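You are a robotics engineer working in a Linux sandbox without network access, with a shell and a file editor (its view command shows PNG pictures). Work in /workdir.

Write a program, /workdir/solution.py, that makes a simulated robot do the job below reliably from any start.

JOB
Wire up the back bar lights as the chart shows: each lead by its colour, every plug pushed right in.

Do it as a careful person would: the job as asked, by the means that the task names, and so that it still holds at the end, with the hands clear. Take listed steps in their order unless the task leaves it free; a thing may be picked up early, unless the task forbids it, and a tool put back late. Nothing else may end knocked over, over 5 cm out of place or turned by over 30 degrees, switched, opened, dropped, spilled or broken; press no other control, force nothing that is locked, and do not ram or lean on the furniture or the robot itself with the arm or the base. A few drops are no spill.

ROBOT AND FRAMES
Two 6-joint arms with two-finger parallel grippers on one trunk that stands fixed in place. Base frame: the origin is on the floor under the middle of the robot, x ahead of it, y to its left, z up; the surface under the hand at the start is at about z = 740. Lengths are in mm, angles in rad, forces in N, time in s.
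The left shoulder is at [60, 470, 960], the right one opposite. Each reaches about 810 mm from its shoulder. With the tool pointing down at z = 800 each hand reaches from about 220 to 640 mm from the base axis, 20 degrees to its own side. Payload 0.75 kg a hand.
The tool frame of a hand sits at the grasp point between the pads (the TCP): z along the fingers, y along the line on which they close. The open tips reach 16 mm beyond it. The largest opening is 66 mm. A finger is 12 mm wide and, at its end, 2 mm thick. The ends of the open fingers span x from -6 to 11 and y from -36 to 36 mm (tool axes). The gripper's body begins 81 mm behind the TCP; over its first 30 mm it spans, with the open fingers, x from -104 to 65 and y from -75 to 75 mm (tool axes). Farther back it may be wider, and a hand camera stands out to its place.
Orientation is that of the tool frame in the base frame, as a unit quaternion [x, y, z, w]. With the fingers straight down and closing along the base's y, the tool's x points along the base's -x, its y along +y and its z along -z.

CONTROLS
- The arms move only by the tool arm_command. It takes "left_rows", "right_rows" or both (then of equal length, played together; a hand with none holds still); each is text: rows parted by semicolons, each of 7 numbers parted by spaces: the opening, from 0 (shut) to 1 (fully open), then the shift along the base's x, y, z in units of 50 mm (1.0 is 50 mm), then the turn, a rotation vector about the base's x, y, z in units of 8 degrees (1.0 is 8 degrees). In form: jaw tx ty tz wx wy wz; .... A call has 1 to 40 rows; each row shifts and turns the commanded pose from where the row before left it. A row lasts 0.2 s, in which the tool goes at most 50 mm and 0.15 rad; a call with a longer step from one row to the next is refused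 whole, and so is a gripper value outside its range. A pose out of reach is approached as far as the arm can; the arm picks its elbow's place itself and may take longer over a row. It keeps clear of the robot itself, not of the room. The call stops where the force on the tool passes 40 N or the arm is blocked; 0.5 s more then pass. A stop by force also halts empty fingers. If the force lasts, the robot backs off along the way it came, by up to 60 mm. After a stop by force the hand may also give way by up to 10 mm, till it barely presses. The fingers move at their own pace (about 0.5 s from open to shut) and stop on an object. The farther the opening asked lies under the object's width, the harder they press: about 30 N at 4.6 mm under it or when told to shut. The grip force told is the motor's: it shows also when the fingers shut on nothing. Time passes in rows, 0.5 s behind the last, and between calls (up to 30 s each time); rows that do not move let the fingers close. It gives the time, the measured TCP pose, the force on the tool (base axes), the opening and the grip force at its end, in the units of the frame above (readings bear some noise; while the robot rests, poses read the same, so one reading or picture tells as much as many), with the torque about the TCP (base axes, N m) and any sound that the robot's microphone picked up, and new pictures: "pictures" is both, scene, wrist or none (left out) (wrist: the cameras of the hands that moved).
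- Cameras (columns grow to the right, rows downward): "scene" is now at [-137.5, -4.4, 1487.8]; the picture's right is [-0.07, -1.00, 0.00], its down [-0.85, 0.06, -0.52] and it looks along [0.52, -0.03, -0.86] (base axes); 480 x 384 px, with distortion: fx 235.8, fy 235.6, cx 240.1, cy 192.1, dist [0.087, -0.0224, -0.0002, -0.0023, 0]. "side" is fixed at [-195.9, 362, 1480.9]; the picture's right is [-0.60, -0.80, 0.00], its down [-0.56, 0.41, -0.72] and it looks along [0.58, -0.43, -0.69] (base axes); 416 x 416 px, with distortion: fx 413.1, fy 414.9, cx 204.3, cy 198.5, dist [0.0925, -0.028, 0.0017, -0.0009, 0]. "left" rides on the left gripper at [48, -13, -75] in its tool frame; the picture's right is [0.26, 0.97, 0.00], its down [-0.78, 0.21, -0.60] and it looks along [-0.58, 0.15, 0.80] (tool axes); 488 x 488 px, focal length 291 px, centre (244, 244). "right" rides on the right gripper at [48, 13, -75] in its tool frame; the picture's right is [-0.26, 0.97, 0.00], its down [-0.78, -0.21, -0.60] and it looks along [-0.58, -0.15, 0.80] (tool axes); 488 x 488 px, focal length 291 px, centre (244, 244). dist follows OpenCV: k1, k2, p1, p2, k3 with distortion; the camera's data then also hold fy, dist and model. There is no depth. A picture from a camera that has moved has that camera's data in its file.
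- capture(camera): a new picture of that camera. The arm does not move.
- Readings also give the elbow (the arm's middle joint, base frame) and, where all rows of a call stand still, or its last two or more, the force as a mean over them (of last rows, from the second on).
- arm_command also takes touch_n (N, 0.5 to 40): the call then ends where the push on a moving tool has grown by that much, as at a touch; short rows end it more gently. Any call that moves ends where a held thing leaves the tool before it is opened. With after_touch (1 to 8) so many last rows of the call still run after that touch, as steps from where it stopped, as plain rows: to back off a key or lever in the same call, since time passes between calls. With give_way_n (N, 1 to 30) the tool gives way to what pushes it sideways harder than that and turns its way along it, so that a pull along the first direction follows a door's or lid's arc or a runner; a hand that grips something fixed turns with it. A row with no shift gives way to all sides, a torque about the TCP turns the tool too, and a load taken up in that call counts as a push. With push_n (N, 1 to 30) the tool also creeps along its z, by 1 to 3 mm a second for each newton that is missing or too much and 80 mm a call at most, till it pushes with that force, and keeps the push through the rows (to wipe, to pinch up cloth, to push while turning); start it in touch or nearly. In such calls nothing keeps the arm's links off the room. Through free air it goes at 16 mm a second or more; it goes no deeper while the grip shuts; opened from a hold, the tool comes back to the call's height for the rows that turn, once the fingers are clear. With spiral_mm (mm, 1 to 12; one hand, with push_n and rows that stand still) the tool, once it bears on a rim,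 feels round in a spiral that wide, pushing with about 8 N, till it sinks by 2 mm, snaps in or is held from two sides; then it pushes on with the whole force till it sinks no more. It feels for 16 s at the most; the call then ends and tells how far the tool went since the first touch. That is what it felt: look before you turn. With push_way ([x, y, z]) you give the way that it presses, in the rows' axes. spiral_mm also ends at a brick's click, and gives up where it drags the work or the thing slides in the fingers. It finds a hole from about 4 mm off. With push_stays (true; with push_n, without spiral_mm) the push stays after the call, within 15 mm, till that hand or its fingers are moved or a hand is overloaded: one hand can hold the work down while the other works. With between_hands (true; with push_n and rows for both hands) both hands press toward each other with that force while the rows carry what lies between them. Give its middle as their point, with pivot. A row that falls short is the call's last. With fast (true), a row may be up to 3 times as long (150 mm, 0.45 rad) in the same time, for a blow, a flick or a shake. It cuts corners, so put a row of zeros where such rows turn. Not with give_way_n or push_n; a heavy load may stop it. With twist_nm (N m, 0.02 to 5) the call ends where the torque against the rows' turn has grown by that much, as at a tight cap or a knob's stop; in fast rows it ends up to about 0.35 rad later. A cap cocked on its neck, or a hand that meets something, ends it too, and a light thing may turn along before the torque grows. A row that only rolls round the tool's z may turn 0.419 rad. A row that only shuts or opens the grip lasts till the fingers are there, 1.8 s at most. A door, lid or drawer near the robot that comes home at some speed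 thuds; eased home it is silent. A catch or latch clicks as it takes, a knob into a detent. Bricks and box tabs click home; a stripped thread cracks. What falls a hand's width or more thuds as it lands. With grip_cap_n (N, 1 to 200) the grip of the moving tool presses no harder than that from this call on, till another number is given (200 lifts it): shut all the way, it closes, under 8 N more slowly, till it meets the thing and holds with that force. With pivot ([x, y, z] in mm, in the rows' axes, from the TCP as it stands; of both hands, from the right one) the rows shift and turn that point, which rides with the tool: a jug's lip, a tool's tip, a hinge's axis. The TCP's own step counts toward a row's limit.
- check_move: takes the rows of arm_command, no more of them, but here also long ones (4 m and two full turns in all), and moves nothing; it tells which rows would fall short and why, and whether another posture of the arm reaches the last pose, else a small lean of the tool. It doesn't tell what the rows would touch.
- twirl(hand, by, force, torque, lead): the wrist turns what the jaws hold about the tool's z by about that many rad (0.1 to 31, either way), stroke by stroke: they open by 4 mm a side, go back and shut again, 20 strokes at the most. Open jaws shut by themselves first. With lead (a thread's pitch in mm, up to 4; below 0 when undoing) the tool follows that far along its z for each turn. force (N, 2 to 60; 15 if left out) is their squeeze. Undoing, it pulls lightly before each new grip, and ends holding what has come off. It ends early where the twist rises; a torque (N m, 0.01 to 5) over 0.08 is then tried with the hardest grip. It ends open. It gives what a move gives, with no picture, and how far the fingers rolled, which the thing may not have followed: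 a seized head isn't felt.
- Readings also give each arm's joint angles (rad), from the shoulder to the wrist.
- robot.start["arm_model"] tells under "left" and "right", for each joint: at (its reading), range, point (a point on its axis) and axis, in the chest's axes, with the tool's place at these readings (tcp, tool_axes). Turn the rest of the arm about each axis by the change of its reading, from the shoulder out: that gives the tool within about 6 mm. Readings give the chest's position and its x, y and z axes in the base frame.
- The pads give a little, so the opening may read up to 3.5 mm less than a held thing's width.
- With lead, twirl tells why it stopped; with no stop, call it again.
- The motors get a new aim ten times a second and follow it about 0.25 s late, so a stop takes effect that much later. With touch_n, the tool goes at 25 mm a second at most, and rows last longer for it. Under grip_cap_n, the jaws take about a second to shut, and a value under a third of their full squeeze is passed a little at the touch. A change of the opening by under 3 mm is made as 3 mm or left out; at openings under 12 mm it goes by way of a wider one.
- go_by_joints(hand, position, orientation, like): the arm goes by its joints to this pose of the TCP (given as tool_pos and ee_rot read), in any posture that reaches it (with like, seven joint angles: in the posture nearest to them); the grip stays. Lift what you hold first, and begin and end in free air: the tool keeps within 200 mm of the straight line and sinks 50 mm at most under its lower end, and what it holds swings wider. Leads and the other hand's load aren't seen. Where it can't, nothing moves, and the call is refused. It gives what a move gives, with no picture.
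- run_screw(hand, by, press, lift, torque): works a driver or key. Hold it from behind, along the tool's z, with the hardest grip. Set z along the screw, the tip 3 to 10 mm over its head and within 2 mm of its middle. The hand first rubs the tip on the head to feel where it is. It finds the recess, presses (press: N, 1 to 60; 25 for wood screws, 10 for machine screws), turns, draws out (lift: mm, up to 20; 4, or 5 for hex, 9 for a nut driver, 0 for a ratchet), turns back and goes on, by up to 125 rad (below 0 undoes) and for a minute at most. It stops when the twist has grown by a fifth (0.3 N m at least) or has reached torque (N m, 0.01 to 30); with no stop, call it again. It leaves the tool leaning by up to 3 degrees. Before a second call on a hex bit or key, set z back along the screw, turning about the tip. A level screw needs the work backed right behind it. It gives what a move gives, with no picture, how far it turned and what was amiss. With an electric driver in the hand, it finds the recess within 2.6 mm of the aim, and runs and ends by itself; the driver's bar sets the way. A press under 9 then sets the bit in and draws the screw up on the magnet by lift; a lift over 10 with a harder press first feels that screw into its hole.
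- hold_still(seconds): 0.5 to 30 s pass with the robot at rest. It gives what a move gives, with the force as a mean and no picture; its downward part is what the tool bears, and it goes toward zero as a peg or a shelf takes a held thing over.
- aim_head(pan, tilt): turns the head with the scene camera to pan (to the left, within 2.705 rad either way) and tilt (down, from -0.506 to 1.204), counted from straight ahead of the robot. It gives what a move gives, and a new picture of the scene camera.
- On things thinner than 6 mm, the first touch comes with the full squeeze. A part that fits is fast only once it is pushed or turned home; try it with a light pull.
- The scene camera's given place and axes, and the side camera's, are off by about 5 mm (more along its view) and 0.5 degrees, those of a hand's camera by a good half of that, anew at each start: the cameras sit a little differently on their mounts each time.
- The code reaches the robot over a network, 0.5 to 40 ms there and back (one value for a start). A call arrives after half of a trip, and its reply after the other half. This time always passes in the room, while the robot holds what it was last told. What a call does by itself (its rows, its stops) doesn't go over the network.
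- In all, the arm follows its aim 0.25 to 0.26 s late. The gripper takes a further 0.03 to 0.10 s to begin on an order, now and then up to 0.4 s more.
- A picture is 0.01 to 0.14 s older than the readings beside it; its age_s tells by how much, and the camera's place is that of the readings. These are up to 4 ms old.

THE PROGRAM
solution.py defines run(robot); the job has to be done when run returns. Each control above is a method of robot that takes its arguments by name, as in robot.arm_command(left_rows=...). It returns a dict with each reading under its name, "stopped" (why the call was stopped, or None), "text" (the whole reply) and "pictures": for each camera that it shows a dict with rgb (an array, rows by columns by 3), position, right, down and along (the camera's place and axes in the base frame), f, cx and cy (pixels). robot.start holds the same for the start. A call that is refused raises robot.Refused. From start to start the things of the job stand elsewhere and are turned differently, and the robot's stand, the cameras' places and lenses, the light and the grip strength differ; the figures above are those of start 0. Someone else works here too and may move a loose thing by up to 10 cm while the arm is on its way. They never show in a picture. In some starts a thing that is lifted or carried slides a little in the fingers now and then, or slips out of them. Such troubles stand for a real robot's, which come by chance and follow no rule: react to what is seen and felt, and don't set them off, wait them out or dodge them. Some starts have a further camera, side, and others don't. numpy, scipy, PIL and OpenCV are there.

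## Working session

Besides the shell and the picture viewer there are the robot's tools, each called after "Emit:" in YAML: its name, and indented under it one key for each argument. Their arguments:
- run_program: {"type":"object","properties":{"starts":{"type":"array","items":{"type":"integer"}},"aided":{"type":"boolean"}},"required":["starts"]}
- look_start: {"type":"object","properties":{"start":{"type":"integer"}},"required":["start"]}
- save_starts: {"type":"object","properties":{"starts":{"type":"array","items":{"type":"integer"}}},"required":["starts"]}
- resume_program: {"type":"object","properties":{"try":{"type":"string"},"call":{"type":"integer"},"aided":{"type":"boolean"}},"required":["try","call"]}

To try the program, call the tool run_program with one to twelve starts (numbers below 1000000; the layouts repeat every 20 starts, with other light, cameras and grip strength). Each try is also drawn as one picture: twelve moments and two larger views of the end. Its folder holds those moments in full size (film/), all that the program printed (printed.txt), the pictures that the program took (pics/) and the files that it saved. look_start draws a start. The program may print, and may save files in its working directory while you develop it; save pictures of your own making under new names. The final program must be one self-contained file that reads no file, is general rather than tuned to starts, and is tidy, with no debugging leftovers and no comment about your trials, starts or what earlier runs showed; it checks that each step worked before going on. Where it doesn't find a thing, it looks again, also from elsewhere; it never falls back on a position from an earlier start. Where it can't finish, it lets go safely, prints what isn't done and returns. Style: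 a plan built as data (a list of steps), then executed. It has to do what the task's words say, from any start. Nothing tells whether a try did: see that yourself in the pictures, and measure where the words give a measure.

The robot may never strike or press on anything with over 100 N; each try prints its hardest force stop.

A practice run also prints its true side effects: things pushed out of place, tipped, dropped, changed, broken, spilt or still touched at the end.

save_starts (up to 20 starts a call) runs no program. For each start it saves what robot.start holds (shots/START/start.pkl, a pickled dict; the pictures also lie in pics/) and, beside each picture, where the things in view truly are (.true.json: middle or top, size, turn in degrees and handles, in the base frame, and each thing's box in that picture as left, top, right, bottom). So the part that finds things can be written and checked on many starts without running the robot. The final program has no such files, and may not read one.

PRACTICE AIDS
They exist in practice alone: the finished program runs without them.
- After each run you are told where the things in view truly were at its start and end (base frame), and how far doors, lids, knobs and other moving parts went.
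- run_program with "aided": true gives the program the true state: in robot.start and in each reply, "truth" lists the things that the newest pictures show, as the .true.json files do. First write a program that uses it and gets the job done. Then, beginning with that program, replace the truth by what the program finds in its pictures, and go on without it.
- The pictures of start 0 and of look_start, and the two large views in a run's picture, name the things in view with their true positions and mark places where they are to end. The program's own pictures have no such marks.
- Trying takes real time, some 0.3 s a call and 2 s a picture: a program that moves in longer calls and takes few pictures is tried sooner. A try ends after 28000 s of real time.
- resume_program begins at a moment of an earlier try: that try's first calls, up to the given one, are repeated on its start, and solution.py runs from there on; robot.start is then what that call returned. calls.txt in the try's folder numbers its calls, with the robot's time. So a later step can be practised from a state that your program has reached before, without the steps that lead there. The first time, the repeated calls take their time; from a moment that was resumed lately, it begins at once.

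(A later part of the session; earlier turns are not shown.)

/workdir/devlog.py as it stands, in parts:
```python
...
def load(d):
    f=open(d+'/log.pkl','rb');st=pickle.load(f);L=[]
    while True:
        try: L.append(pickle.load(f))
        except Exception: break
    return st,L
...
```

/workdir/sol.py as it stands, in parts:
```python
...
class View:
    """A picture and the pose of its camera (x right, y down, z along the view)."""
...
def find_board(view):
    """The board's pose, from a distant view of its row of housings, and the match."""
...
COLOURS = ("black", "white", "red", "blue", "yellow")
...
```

```bash
cd /workdir && for d in runs/009_start1 runs/009_start13; do grep -E "^[0-9]+ (s|u|open)|^sag|stopped|trouble" $d/out.txt | cut -c1-130; done | head -120
```

```text
24 s2 tip [-1.3  0.2 -0. ] ang [0.  0.  0.1] F [-6.9, -4.6, 2.0] w 11.7 []
25 s2 tip [ 0.3  0.1 -0.1] ang [0.  0.  0.2] F [-5.6, -4.5, 1.7] w 11.7 []
26 s2 tip [ 0.5  0.1 -0.2] ang [-0.   0.1  0.3] F [-6.9, -3.9, 2.2] w 11.7 []
27 s2 tip [ 2.5  0.1 -0.4] ang [ 0.  0. -0.] F [-9.8, -5.3, 2.4] w 11.7 []
28 s2 tip [ 3.   0.1 -0.3] ang [ 0.  -0.2 -0.1] F [-10.2, -4.3, 0.8] w 11.7 []
29 s2 tip [ 4.3  0.1 -0.3] ang [-0.2 -0.   0.1] F [-13.0, -6.3, 1.1] w 11.7 []
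30 s2 tip [ 5.6  0.  -0.3] ang [-0.2  0.2 -0.1] F [-12.1, -4.0, 1.1] w 11.7 []
31 s2 tip [ 7.   0.1 -0.3] ang [-0.1  0.1  0.1] F [-15.8, -4.7, 0.2] w 11.7 []
32 s2 tip [ 8.5 -0.  -0.3] ang [-0.  -0.1 -0.1] F [-15.2, -4.4, -0.3] w 11.7 []
33 s1 tip [10.1  0.1  0. ] ang [-0.1 -0.2  0.1] F [-19.8, -7.5, 0.6] w 11.7 ['heard: snap']
sag [-0.1  0.1 -0.  -0.7 -0.7  0.1] total [30.6 -6.7 10.6] [ 0.9 -2.1 -1. ]
34 u tip [ 9.4 -0.3 -0.4] ang [-0.1  0.2  0.1] F [-1.4, 1.0, 0.6] w 11.7 []
35 u tip [ 9.8  0.3 -0.1] ang [ 0.3  0.1 -0.3] F [-7.9, -6.4, -1.6] w 11.7 []
36 open tip [12.9  4.1  1.9] ang [ 0.7 -0.6  0.4] F [-2.1, -0.8, -1.1] w 23.7 []
47 s2 tip [-1.9  0.   0.1] ang [-0.   0.1 -0.2] F [-7.4, -2.6, 1.9] w 11.7 []
48 s2 tip [-0.2 -0.2 -0.2] ang [-0.1  0.  -0.2] F [-1.8, -0.3, 1.7] w 11.7 []
49 s2 tip [ 0.2 -0.1 -0.1] ang [-0.1 -0.  -0.2] F [-5.0, -1.6, 1.1] w 11.7 []
50 s2 tip [1.3 0.1 0.1] ang [0.  0.  0.6] F [-7.0, -2.6, 1.3] w 11.7 []
51 s2 tip [ 2.7  0.  -0.1] ang [ 0.2 -0.1  0.1] F [-11.9, -4.8, 4.0] w 11.7 []
52 s2 tip [3.9 0.1 0.2] ang [-0.  -0.  -0.1] F [-11.2, -3.4, 3.0] w 11.7 []
53 s2 tip [4.4 0.1 0.1] ang [-0.1  0.2  0.1] F [-18.1, -4.7, 5.2] w 11.7 []
54 s2 tip [ 5.4  0.1 -0. ] ang [-0.1  0.1 -0.3] F [-20.5, -3.3, 5.7] w 11.7 []
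55 s2 tip [ 6.   0.2 -0. ] ang [-0.1  0.  -0.1] F [-23.1, -3.7, 7.6] w 11.7 []
56 s2 tip [ 6.6  0.3 -0.8] ang [-0.   0.3  0.3] F [-27.9, -5.0, 7.2] w 11.7 []
57 s2 tip [ 9.   0.2 -0.8] ang [ 0.1 -0.2  0.2] F [-24.0, -4.3, 5.8] w 11.7 []
58 s2 tip [11.   0.1 -0.6] ang [ 0.2 -0.1  0.1] F [-26.0, -3.8, 4.7] w 11.7 ['heard: snap']
sag [-0.  -0.   0.2 -1.1 -1.7  0.1] total [35.  -1.7 13.4] [ 1.2 -3.3 -0.5]
59 u tip [10.4 -0.6 -0.5] ang [-0.   0.2 -0.2] F [0.9, 1.5, -0.3] w 11.7 []
60 u tip [10.8 -0.  -0.3] ang [ 0.1  0.2 -0.2] F [-5.7, -1.7, -0.4] w 11.7 []
61 open tip [13.5  3.3  1.3] ang [ 0.5 -0.5  0.2] F [-1.6, -1.7, -0.2] w 23.7 []
73 s2 tip [-2.1 -0.1 -0.5] ang [ 0.  -0.3  0. ] F [-5.5, 2.9, 2.4] w 11.7 []
74 s2 tip [-1.1  0.6 -0.2] ang [0.  0.3 0. ] F [-6.0, 3.1, 1.8] w 11.7 []
75 s2 tip [-0.3 -0.1  0.1] ang [0.  0.3 0. ] F [-6.2, 2.3, 2.9] w 11.7 []
76 s2 tip [1.9 0.1 0.3] ang [-0.1 -0.  -0.1] F [-5.2, 1.1, 4.5] w 11.7 []
77 s2 tip [ 3.  -0.   0.2] ang [ 0.2 -0.3  0.1] F [-10.5, 4.0, 5.4] w 11.7 []
78 s2 tip [ 3.9 -0.1  0.1] ang [ 0.3 -0.1  0.2] F [-15.1, 5.3, 6.3] w 11.7 []
79 s2 tip [ 4.9 -0.1 -0. ] ang [-0.1  0.2 -0.2] F [-17.2, 5.2, 7.4] w 11.7 []
80 s2 tip [ 6.7 -0.1  0. ] ang [ 0.  -0.  -0.2] F [-14.9, 3.4, 5.5] w 11.7 []
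81 s2 tip [ 9.1 -0.   0.1] ang [-0.1 -0.1 -0. ] F [-17.4, 3.5, 5.5] w 11.7 ['heard: snap']
sag [ 0.1 -0.1  0.   0.1  0.3 -0.1] total [24.8  2.7  7.9] [-0.9 -1.7  0.6]
82 u tip [ 9.1 -0.  -0.1] ang [-0.1  0.  -0. ] F [-2.9, -1.2, 5.7] w 11.7 []
83 open tip [ 8.9 -0.2 -0. ] ang [-0.3  0.1  0.1] F [2.1, -1.7, -0.4] w 23.7 []
stopped in row 1 (right hand): the force on the tool passed its limit at 40 N (the readings are from after the stop); the commande
95 s2 tip [-1.5  0.5  0.2] ang [-0.1  0.2  0.1] F [-6.0, -6.9, 1.4] w 11.7 ['stops so far: 1, the hardest at 40 N']
96 s2 tip [-0.3 -0.4 -0.6] ang [-0.1  0.2  0. ] F [-6.3, -6.2, 2.2] w 11.7 ['stops so far: 1, the hardest at 40 N']
97 s2 tip [0.5 0.1 0.1] ang [-0.2 -0.1  0.1] F [-6.2, -6.3, 2.9] w 11.7 ['stops so far: 1, the hardest at 40 N']
98 s2 tip [1.8 0.2 0. ] ang [ 0.  -0.2 -0.1] F [-6.2, -5.2, 2.9] w 11.7 ['stops so far: 1, the hardest at 40 N']
99 s2 tip [2.6 0.2 0.1] ang [-0.1 -0.2  0.5] F [-10.3, -5.9, 3.0] w 11.7 ['stops so far: 1, the hardest at 40 N']
100 s2 tip [3.9 0.2 0. ] ang [ 0.   0.1 -0.1] F [-10.0, -5.2, 3.2] w 11.7 ['stops so far: 1, the hardest at 40 N']
101 s2 tip [ 4.7  0.1 -0.1] ang [-0.1 -0.1  0. ] F [-14.2, -7.1, 4.0] w 11.7 ['stops so far: 1, the hardest at 40 N']
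102 s1 tip [ 5.8  0.1 -0.2] ang [-0.3 -0.1  0.3] F [-17.4, -9.7, 3.5] w 11.7 ['stops so far: 1, the hardest at 40 N']
103 s1 tip [6.6 0.  0.1] ang [-0.3 -0.   0.1] F [-22.0, -11.0, 4.0] w 11.7 ['stops so far: 1, the hardest at 40 N']
104 s1 tip [ 9.5  0.1 -0.1] ang [ 0.2 -0.2 -0.2] F [-19.4, -7.8, 3.4] w 11.7 ['heard: snap', 'stops so far: 1, the hardest at 40 N
sag [-0.   0.   0.2 -2.4 -1.5  0.1] total [ 38.3 -14.3   9.2] [ 1.1 -2.1 -2.1]
105 u tip [ 9.3  0.3 -0.2] ang [ 0.4  0.2 -0.3] F [-7.4, -4.0, 3.4] w 11.7 ['stops so far: 1, the hardest at 40 N']
106 open tip [ 9.   0.4 -0.3] ang [ 0.5  0.4 -0.4] F [-0.3, -1.3, 0.2] w 23.7 ['stops so far: 1, the hardest at 40 N']
24 s2 tip [-2.1 -0.4 -0.2] ang [-0.2 -0.1  0.1] F [-5.9, -4.2, 2.5] w 11.4 []
25 s2 tip [-0.1  0.2  0.1] ang [-0.1  0.1 -0.1] F [-5.2, -4.3, 2.6] w 11.4 []
26 s2 tip [ 0.3  0.3 -0.1] ang [-0.1  0.2 -0.1] F [-6.1, -3.8, 2.0] w 11.4 []
27 s2 tip [ 1.7  0.4 -0. ] ang [-0.3 -0.2  0.2] F [-6.2, -2.3, 3.8] w 11.4 []
28 s2 tip [ 2.7  0.3 -0.2] ang [-0.1  0.2  0.2] F [-11.3, -4.7, 2.0] w 11.4 []
29 s2 tip [ 3.7  0.4 -0.1] ang [-0.   0.   0.1] F [-10.6, -3.5, 1.4] w 11.4 []
30 s2 tip [ 4.2  0.3 -0. ] ang [-0.1  0.   0. ] F [-15.5, -5.7, 1.9] w 11.4 []
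31 s2 tip [ 5.3  0.2 -0.2] ang [-0.3 -0.1  0. ] F [-17.2, -5.0, 3.7] w 11.4 []
32 s2 tip [ 5.8  0.3 -0.2] ang [-0.2 -0.   0.2] F [-20.1, -4.7, 4.0] w 11.4 []
33 s1 tip [10.1  0.1 -0.1] ang [-0.1 -0.   0.5] F [-18.7, -4.9, 0.4] w 11.4 ['heard: snap']
sag [-0.2  0.2 -0.2  0.2  0.3 -0. ] total [30.7 -7.2 10.3] [ 1.4 -2.1 -1.3]
34 u tip [ 9.8  0.1 -0.1] ang [ 0.1 -0.  -0.1] F [-3.0, 0.5, 4.2] w 11.4 []
35 open tip [10.1 -0.   0.1] ang [ 0.1 -0.1 -0.3] F [0.1, -0.9, 0.6] w 24.3 []
46 s2 tip [-1.  -0.5 -0.2] ang [ 0.  -0.1 -0.1] F [-6.0, -2.1, 2.5] w 11.4 []
47 s2 tip [ 0.1 -0.  -0.3] ang [ 0. -0. -0.] F [-6.4, -1.5, 2.6] w 11.4 []
48 s2 tip [ 0.2 -0.1 -0.3] ang [-0.   0.1 -0. ] F [-5.5, -2.0, 0.8] w 11.4 []
49 s2 tip [ 2.   0.2 -0.2] ang [-0.1  0.4 -0. ] F [-8.3, -3.4, 1.1] w 11.4 []
50 s2 tip [ 3.6  0.2 -0.4] ang [-0.4  0.1  0.2] F [-6.9, -0.7, 1.4] w 11.4 []
51 s2 tip [ 4.4  0.1 -0.4] ang [-0.1  0.2  0. ] F [-13.0, -1.7, 0.3] w 11.4 []
52 s2 tip [ 5.3  0.1 -0.3] ang [-0.1  0.2 -0.1] F [-15.7, -2.8, -0.3] w 11.4 []
53 s2 tip [ 6.9  0.1 -0.3] ang [-0.1 -0.  -0.2] F [-17.0, -3.1, 0.3] w 11.4 []
54 s2 tip [ 8.4  0.2 -0.4] ang [0.2 0.  0.4] F [-16.8, -3.4, -0.1] w 11.4 []
55 s2 tip [10.7  0.  -0.4] ang [ 0.1 -0.1 -0. ] F [-18.4, -2.9, -1.0] w 11.4 ['heard: snap']
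sag [-0.2  0.1 -0.1  0.4  0.2 -0. ] total [28.  -1.1 11.8] [ 1.1 -3.  -0.3]
56 u tip [10.5  0.2 -0.5] ang [ 0.1 -0.1 -0.1] F [-5.5, 1.1, 4.7] w 11.4 []
57 open tip [11.   0.4 -0.3] ang [ 0.3 -0.2 -0.3] F [2.2, -0.8, 1.0] w 24.6 []
69 s2 tip [-1.8 -0.4  0.4] ang [ 0.3 -0.1  0.2] F [-7.8, 3.8, 4.6] w 11.7 []
70 s2 tip [-1.4 -0.4  0.2] ang [ 0.2  0.2 -0.2] F [-9.3, 4.2, 6.2] w 11.7 []
71 s2 tip [-0.6 -0.3  0.1] ang [ 0.1  0.1 -0.1] F [-8.9, 2.7, 7.0] w 11.7 []
72 s2 tip [ 1.1 -0.2  0. ] ang [0. 0. 0.] F [-11.2, 2.3, 8.3] w 11.7 []
73 s2 tip [ 1.7 -0.3 -0. ] ang [-0.  -0.   0.1] F [-15.4, 3.5, 9.5] w 11.7 []
74 s2 tip [ 3.6 -0.3 -0.1] ang [ 0.1 -0.1 -0.1] F [-13.5, 3.5, 6.7] w 11.7 []
75 s2 tip [ 5.9 -0.2 -0.1] ang [ 0.  -0.1 -0.3] F [-17.2, 4.0, 6.0] w 11.7 ['heard: snap']
sag [-0.4  0.4 -0.3 -0.5  1.1  0. ] total [17.8  3.4  4.8] [-1.  -1.2  0.3]
76 u tip [ 5.5 -0.6 -0.1] ang [-0.2 -0.1 -0.1] F [-2.7, 0.3, 4.0] w 11.7 []
77 open tip [6.  0.  0.1] ang [-0.1 -0.2  0.1] F [2.1, -0.7, 1.4] w 23.7 []
89 s2 tip [-2.7  0.2  0.1] ang [-0.1  0.1  0. ] F [-4.8, -7.1, 1.7] w 11.7 []
90 s2 tip [-1.4  0.   0. ] ang [-0.1  0.1  0.1] F [-6.5, -6.4, 1.3] w 11.7 []
91 s1 tip [ 1.1  0.3 -0.3] ang [ 0.1 -0.2  0. ] F [-2.3, 0.1, 3.2] w 11.7 []
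92 s1 tip [ 2.1  0.3 -0.2] ang [ 0.  -0.1 -0.1] F [-7.3, -6.3, 3.4] w 11.7 []
93 s1 tip [ 3.2  0.3 -0.4] ang [-0.1 -0.   0.1] F [-11.3, -7.2, 3.6] w 11.7 []
94 s1 tip [ 3.8  0.3 -0.3] ang [-0.2  0.1  0.2] F [-10.2, -5.4, 2.2] w 11.7 []
95 s1 tip [ 4.7  0.2 -0.3] ang [-0.1 -0.   0.2] F [-12.8, -6.7, 2.9] w 11.7 []
96 s1 tip [ 5.7  0.3 -0.4] ang [-0.3 -0.   0.4] F [-17.3, -8.1, 2.9] w 11.7 []
97 s1 tip [ 6.5  0.1 -0.5] ang [-0.1 -0.   0. ] F [-18.3, -6.5, 4.0] w 11.7 []
98 s1 tip [10.4  0.  -0.3] ang [ 0.  -0.2 -0.2] F [-17.6, -5.7, 1.2] w 11.7 ['heard: snap']
sag [-0.2  0.2 -0.1  0.2  0.3 -0. ] total [ 38.4 -15.   10.9] [ 0.9 -2.2 -2.1]
99 u tip [10.1  0.2 -0.2] ang [ 0.3 -0.  -0.5] F [-2.7, -0.4, 2.9] w 11.7 []
100 open tip [10.1  0.2 -0.3] ang [ 0.4 -0.  -0.7] F [0.3, 1.0, 0.3] w 23.7 []
```

```bash
cd /workdir && grep -A8 "^black slack" runs/009_start13/out.txt | cut -c1-150; grep -B6 -A3 "^stopped" runs/009_start1/out.txt | cut -c1-250; python3 - <<'EOF'
import cv2,numpy as np
d='runs/009_start13/'
ims=[cv2.imread(d+n+'.jpg')[270:720,260:720] for n in ('h2_1','h2_3','h2_4','h2_5','i2_0','i2_3')]
cv2.imwrite('v/a.png',np.vstack([np.hstack(ims[:3]),np.hstack(ims[3:])]))
EOF
```

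```text
black slack 88.08743100863532 16.157702156734455
hover [389.4 336.4 746.5] 97.1 0.89 off [ 3.6  2.5 50.5] [ 0.4  0.1 -2.1]
hover [389.6 335.4 746.5] 98.0 0.79 off [ 2.4  2.2 25.8] [ 0.2  0.4 -1. ]
down [1.7 0.8 1.5] [-10.8, 4.3, 17.4]
None w 11.7 33.3 [ 1.6 -0.8  1.5]
held [ 2.8  0.  12.8] 20.33335035318464
['power pack, front: OUT', 'power pack, lid: OUT', 'power pack OUT']
65 app tip [-21.2  -1.3   8.5] ang [-1.4  1.9  0.2] F [-6.4, 2.7, 1.2] w 11.7 []
['power pack, front: OUT', 'power pack, lid: OUT', 'power pack OUT']
None
83 open tip [ 8.9 -0.2 -0. ] ang [-0.3  0.1  0.1] F [2.1, -1.7, -0.4] w 23.7 []
white slack 83.90910147670125 28.744898249557956
hover [ 355.4 -382.9  746.5] -91.2 0.9 off [ 0.8  1.3 49. ] [-1.  -0.2 -0. ]
hover [ 355.7 -382.4  746.5] -91.0 0.89 off [-0.2 -0.3 27.9] [ 0.2  0.1 -0.1]
down [ 0.8 -1.1  0.4] [-7.0, -2.4, 19.8]
stopped in row 1 (right hand): the force on the tool passed its limit at 40 N (the readings are from after the stop); the commanded pose is now the measured one w 14.3 0.0 [ 0.5 -1.8  0.5]
held [ 1.4  0.  12.3] 20.439607340395515
['shelf light, front: SHELF', 'shelf light, lid: SHELF', 'shelf light']
91 app tip [-21.3   0.2   1.4] ang [1.  1.9 0.1] F [-6.4, -6.7, 1.4] w 11.7 ['stops so far: 1, the hardest at 40 N']
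```

View /workdir/v/a.png

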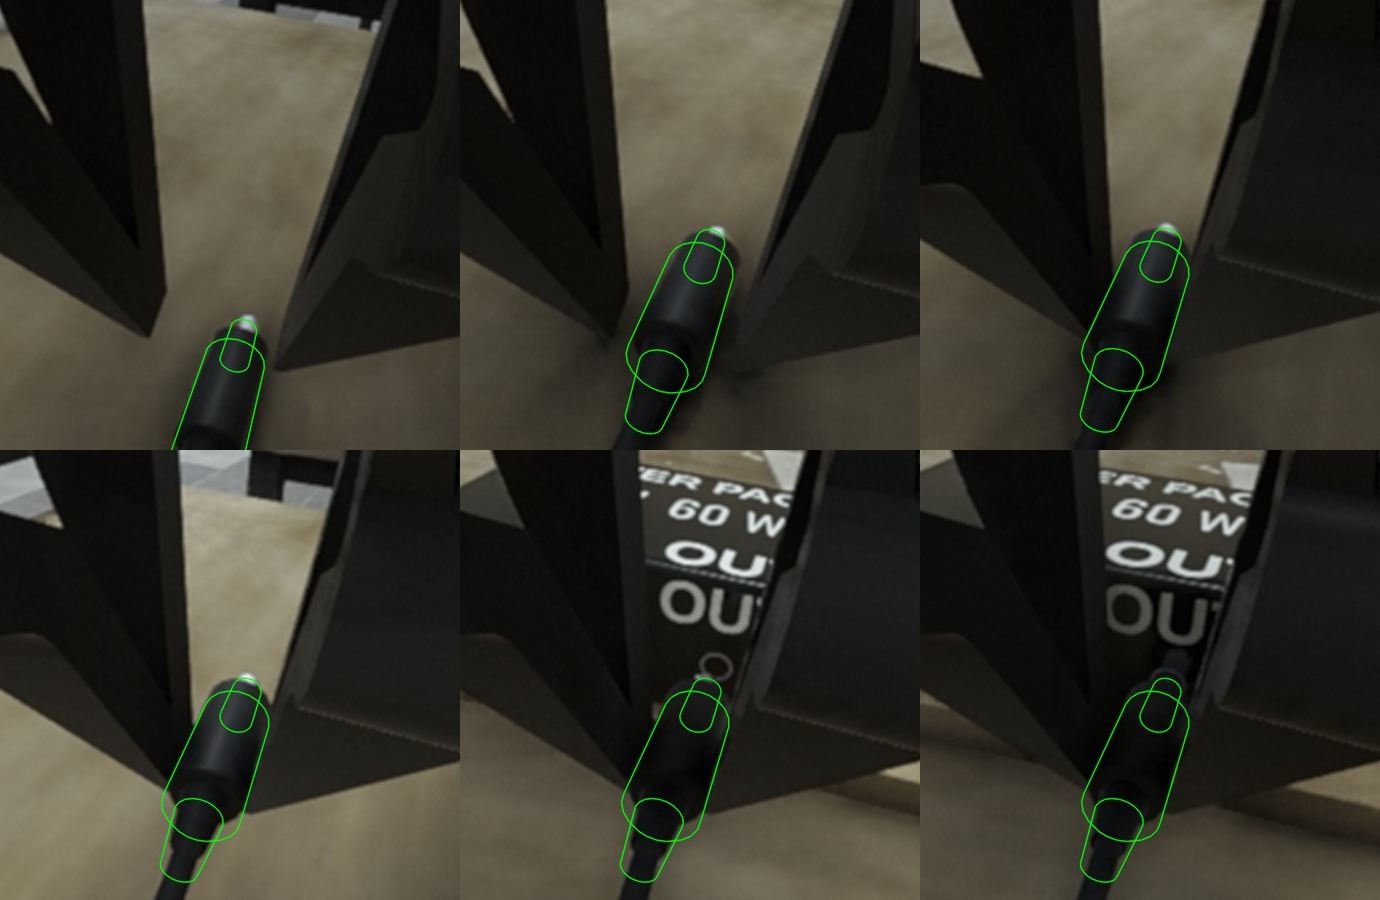

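```bash
cd /workdir && python3 - <<'EOF'
import json,glob,pickle,sys,numpy as np
sys.path.insert(0,'.')
from sol import *
for s in range(20):
    T={}
    for f in glob.glob(f'shots/{s}/**/*.true.json',recursive=True):
        j=json.load(open(f));j=j if isinstance(j,list) else j.get('things',j)
        for t in j:
            if 'plug' in t['name']: T.setdefault(t['name'].split()[0],set()).add(tuple(np.round(t['middle'][:2]).astype(int)))
    st=pickle.load(open(f'shots/{s}/start.pkl','rb'));b,m=find_board(View(st['pictures']['scene']))
    print(s,'B%d,%d'%tuple(b.p[:2]),' '.join(c[:3]+':'+'/'.join('%d,%d'%(b.p[0]-x,y-b.p[1]) for x,y in sorted(T.get(c,[]),key=lambda p:-p[1])) for c in COLOURS))
EOF
```

```text
Traceback (most recent call last):
  File "<stdin>", line 9, in <module>
KeyError: 'middle'
```

View /workdir/runs/009_start1/film.png

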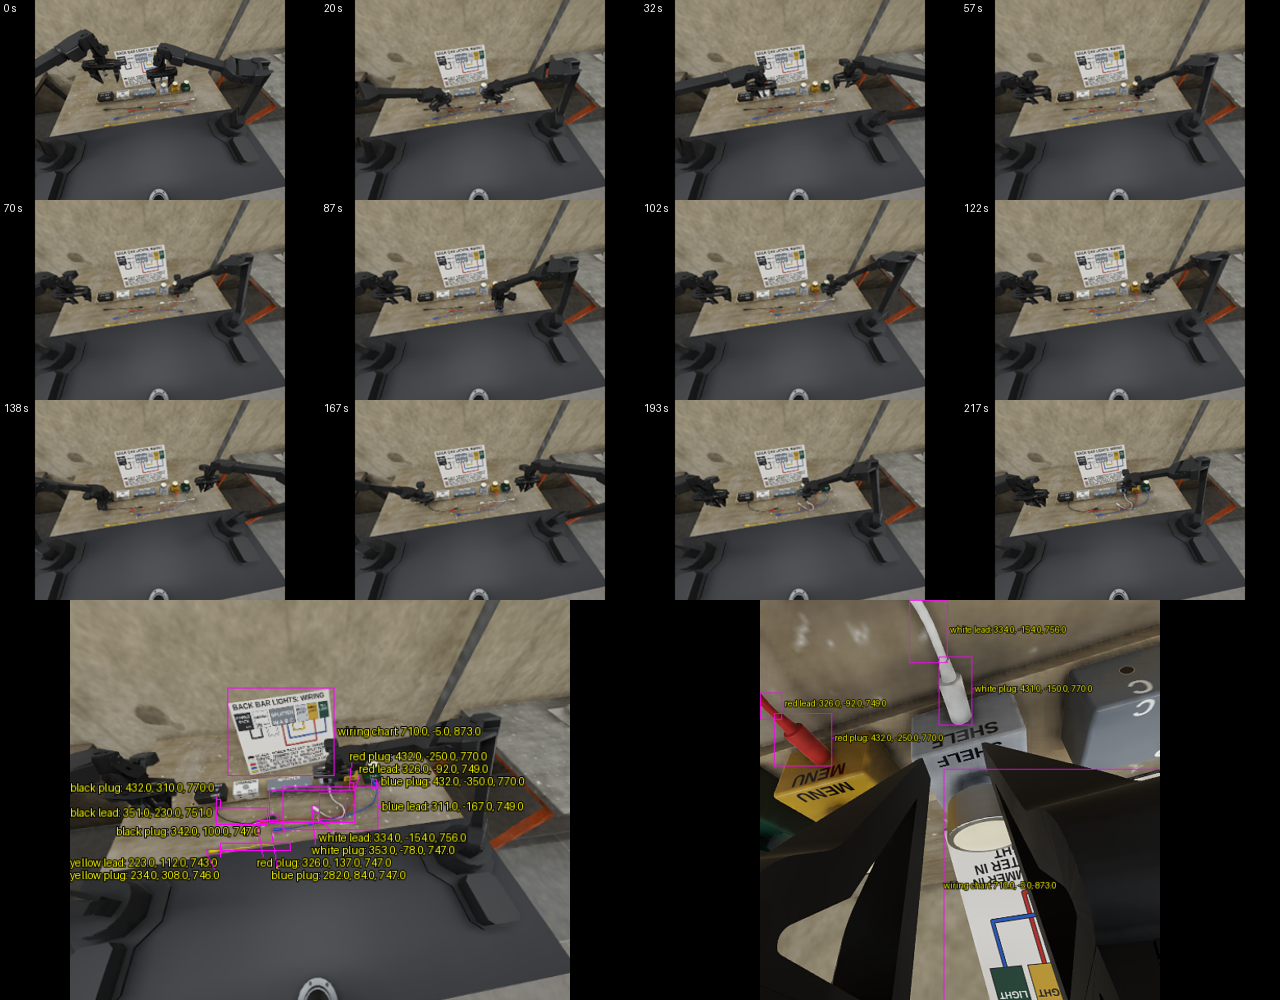

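```bash
cd /workdir && python3 - <<'EOF'
import json,glob,pickle,sys,numpy as np
sys.path.insert(0,'.')
from sol import *
for s in range(20):
    T={}
    for f in glob.glob(f'shots/{s}/**/*.true.json',recursive=True):
        j=json.load(open(f));j=j if isinstance(j,list) else j.get('things',j)
        for t in j:
            m=[v for k,v in t.items() if k.startswith(('middle','top'))]
            if 'plug' in t['name']: T.setdefault(t['name'].split()[0],set()).add(tuple(np.round(m[0][:2]).astype(int)))
    st=pickle.load(open(f'shots/{s}/start.pkl','rb'));b,m=find_board(View(st['pictures']['scene']))
    print(s,'B%d,%d'%tuple(b.p[:2]),' '.join(c[:3]+':'+'/'.join('%d,%d'%(b.p[0]-x,y-b.p[1]) for x,y in sorted(T.get(c,[]),key=lambda p:-p[1])) for c in COLOURS))
print(t)
EOF
```

```text
Traceback (most recent call last):
  File "<stdin>", line 10, in <module>
IndexError: list index out of range
```

```bash
cd /workdir && f=$(find shots/3 -name "*scene*.true.json"); python3 -c "
import json;j=json.load(open('$f'));print(str(j)[:700])"
```

```text
{'time_s': 0.0, 'things': [{'name': 'black lead', 'centre': [448.0, 214.0, 743.0], 'corners': [[450.0, 98.0, 746.0], [450.0, 98.0, 746.0], [446.0, 330.0, 746.0], [446.0, 330.0, 746.0]], 'top_z': 747.0, 'box': [158, 155, 205, 161]}, {'name': 'black plug', 'centre': [446.0, 351.0, 747.0], 'size': [13.0, 13.0, 46.0], 'yaw': -1.0, 'tilt': 90, 'foot_top_z': [740.0, 754.0], 'box': [147, 159, 158, 162]}, {'name': 'black plug', 'centre': [450.0, 77.0, 747.0], 'size': [13.0, 13.0, 46.0], 'yaw': 1.0, 'tilt': 90, 'foot_top_z': [739.0, 754.0]}, {'name': 'white lead', 'centre': [462.0, -274.0, 743.0], 'corners': [[462.0, -390.0, 746.0], [472.0, -158.0, 746.0], [472.0, -158.0, 746.0], [462.0, -390.0, 746.
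```

```bash
cd /workdir && python3 - <<'EOF'
import json,glob,pickle,sys,numpy as np
sys.path.insert(0,'.')
from sol import *
for s in range(20):
    T={}
    for f in glob.glob(f'shots/{s}/**/*.true.json',recursive=True):
        for t in json.load(open(f))['things']:
            if 'plug' in t['name']: T.setdefault(t['name'].split()[0],set()).add(tuple(np.round(t['centre'][:2]).astype(int)))
    st=pickle.load(open(f'shots/{s}/start.pkl','rb'));b,m=find_board(View(st['pictures']['scene']))
    print(s,'B%d,%d'%tuple(b.p[:2]),' '.join(c[:3]+':'+'/'.join('%d,%d'%(b.p[0]-x,y-b.p[1]) for x,y in sorted(T.get(c,[]),key=lambda p:-p[1])) for c in COLOURS))
EOF
```

```text
0 B440,-2 bla:89,267/91,-6 whi:57,-79/34,-351 red:42,132/124,-333 blu:216,275/184,-224 yel:161,273/154,-119
1 B442,0 bla:70,334/94,62 whi:78,-110/84,-383 red:115,148/121,-324 blu:161,255/184,-250 yel:208,308/229,-84
2 B433,55 bla:52,312/61,38 whi:143,-79/142,-352 red:25,166/95,-296 blu:109,302/38,-203 yel:184,185/218,-206
3 B484,13 bla:38,337/34,63 whi:8,-151/20,-423 red:45,218/120,-226 blu:101,295/81,-211 yel:136,268/76,-112
4 B445,55 bla:53,271/105,2 whi:48,-113/160,-362 red:118,277/56,-192 blu:154,332/112,-179 yel:208,291/237,-100
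5 B522,-42 bla:140,336/61,74 whi:57,-16/94,-287 red:13,334/127,-124 blu:144,85/58,-415 yel:177,147/204,-245
6 B476,7 bla:25,320/87,54 whi:33,-94/130,-350 red:151,291/140,-181 blu:89,134/211,-358 yel:218,261/217,-131
7 B444,2 bla:93,264/103,-8 whi:53,-102/151,-357 red:34,173/37,-300 blu:170,338/174,-174 yel:220,174/237,-218
8 B439,7 bla:122,284/220,32 whi:73,-115/143,-380 red:57,297/109,-147 blu:155,274/31,-224 yel:225,160/227,-232
9 B534,2 bla:22,415/34,142 whi:34,-103/90,-371 red:120,329/88,-143 blu:18,259/125,-242 yel:209,233/199,-159
10 B526,45 bla:19,286/80,19 whi:65,-114/56,-387 red:126,145/106,-327 blu:97,298/156,-210 yel:137,297/113,-93
11 B431,-5 bla:151,338/134,65 whi:23,-96/97,-360 red:88,271/106,-201 blu:217,301/160,-206 yel:177,205/193,-182
12 B496,-53 bla:180,332/107,68 whi:42,-21/56,-294 red:89,145/133,-320 blu:34,305/111,-201 yel:205,136/190,-256
13 B431,10 bla:44,328/18,56 whi:92,-96/88,-369 red:135,301/130,-172 blu:203,326/161,-185 yel:242,208/206,-178
14 B432,10 bla:124,352/77,83 whi:49,-76/64,-349 red:33,145/120,-320 blu:160,185/210,-325 yel:197,251/237,-137
15 B482,103 bla:24,218/32,-54 whi:52,-118/95,-387 red:116,131/49,-336 blu:149,264/150,-248 yel:96,283/194,-96
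16 B527,100 bla:84,368/70,95 whi:49,-54/86,-325 red:122,256/107,-216 blu:147,166/203,-343 yel:202,260/249,-123
17 B499,-44 bla:51,302/86,31 whi:73,-43/106,-314 red:172,333/142,-138 blu:135,284/127,-228 yel:220,206/216,-186
18 B433,-9 bla:55,230/31,-42 whi:42,34/71,-235 red:102,324/48,-144 blu:138,349/95,-161 yel:190,196/185,-196
19 B434,4 bla:25,362/89,96 whi:88,15/62,-256 red:119,319/7,-140 blu:44,185/93,-320 yel:170,257/226,-131
```

```bash
cd /workdir && python3 - <<'EOF'
from devlog import *
st,L=load('runs/009_start1')
for l in L:
    if l[0]=='call' and not isinstance(l[3],str) and 'snap' in l[3]['text']:
        print({k:v for k,v in l[3].items() if k not in('text','pictures') and not k.startswith('left')});break
print(cv2.remap(np.zeros((10,10,5),np.float32),np.zeros((4,3,2),np.float32),None,cv2.INTER_LINEAR).shape, cv2.__version__)
EOF
cat runs/009_start1/calls.txt | sed -n '14,24p' | cut -c1-150; ls runs/009_start1 | grep -v jpg; du -sh runs; df -h /workdir | tail -1
```

```text
{'stopped': None, 'time': 75.4, 'right_tool_pos': [427.1, -246.4, 782.5], 'right_ee_rot': [-0.001, 0.983, 0.002, 0.182], 'right_ft_force': [-19.8, -7.5, 0.6], 'right_mean force': [-19.41, -6.28, 0.35], 'right_moment': [0.06, 0.04, 0.09], 'right_width': 11.7, 'right_finger_force': 24.8, 'right_joint angles': [0.646, 0.45, 0.0, 2.023, -0.541, 0.424, 1.112], 'right_elbow': [207.2, -359.0, 1203.9], "right joints allow a turn about the tool's z of": [1.92, -4.189], 'chest position': [-0.2, -0.0, 960.1], 'chest axes': [[1.0, 0.0, 0.0003], [0.0, 1.0, 0.0001], [-0.0003, -0.0001, 1.0]], 'head pan, tilt': [-0.178, 0.944], 'heard': 'snap'}
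(4, 3, 5) 4.12.0
14 34.5 s arm_command
15 42.6 s arm_command
16 45.0 s arm_command
17 47.5 s arm_command
18 49.2 s arm_command
19 50.8 s arm_command
20 56.5 s arm_command
21 58.9 s arm_command
22 61.3 s arm_command
23 63.7 s arm_command
24 64.8 s arm_command
calls.txt
film
film.png
log.pkl
out.txt
pics
printed.txt
solution.py
1015M	runs
/dev/vda        252G  2.7G   79G   4% /
```

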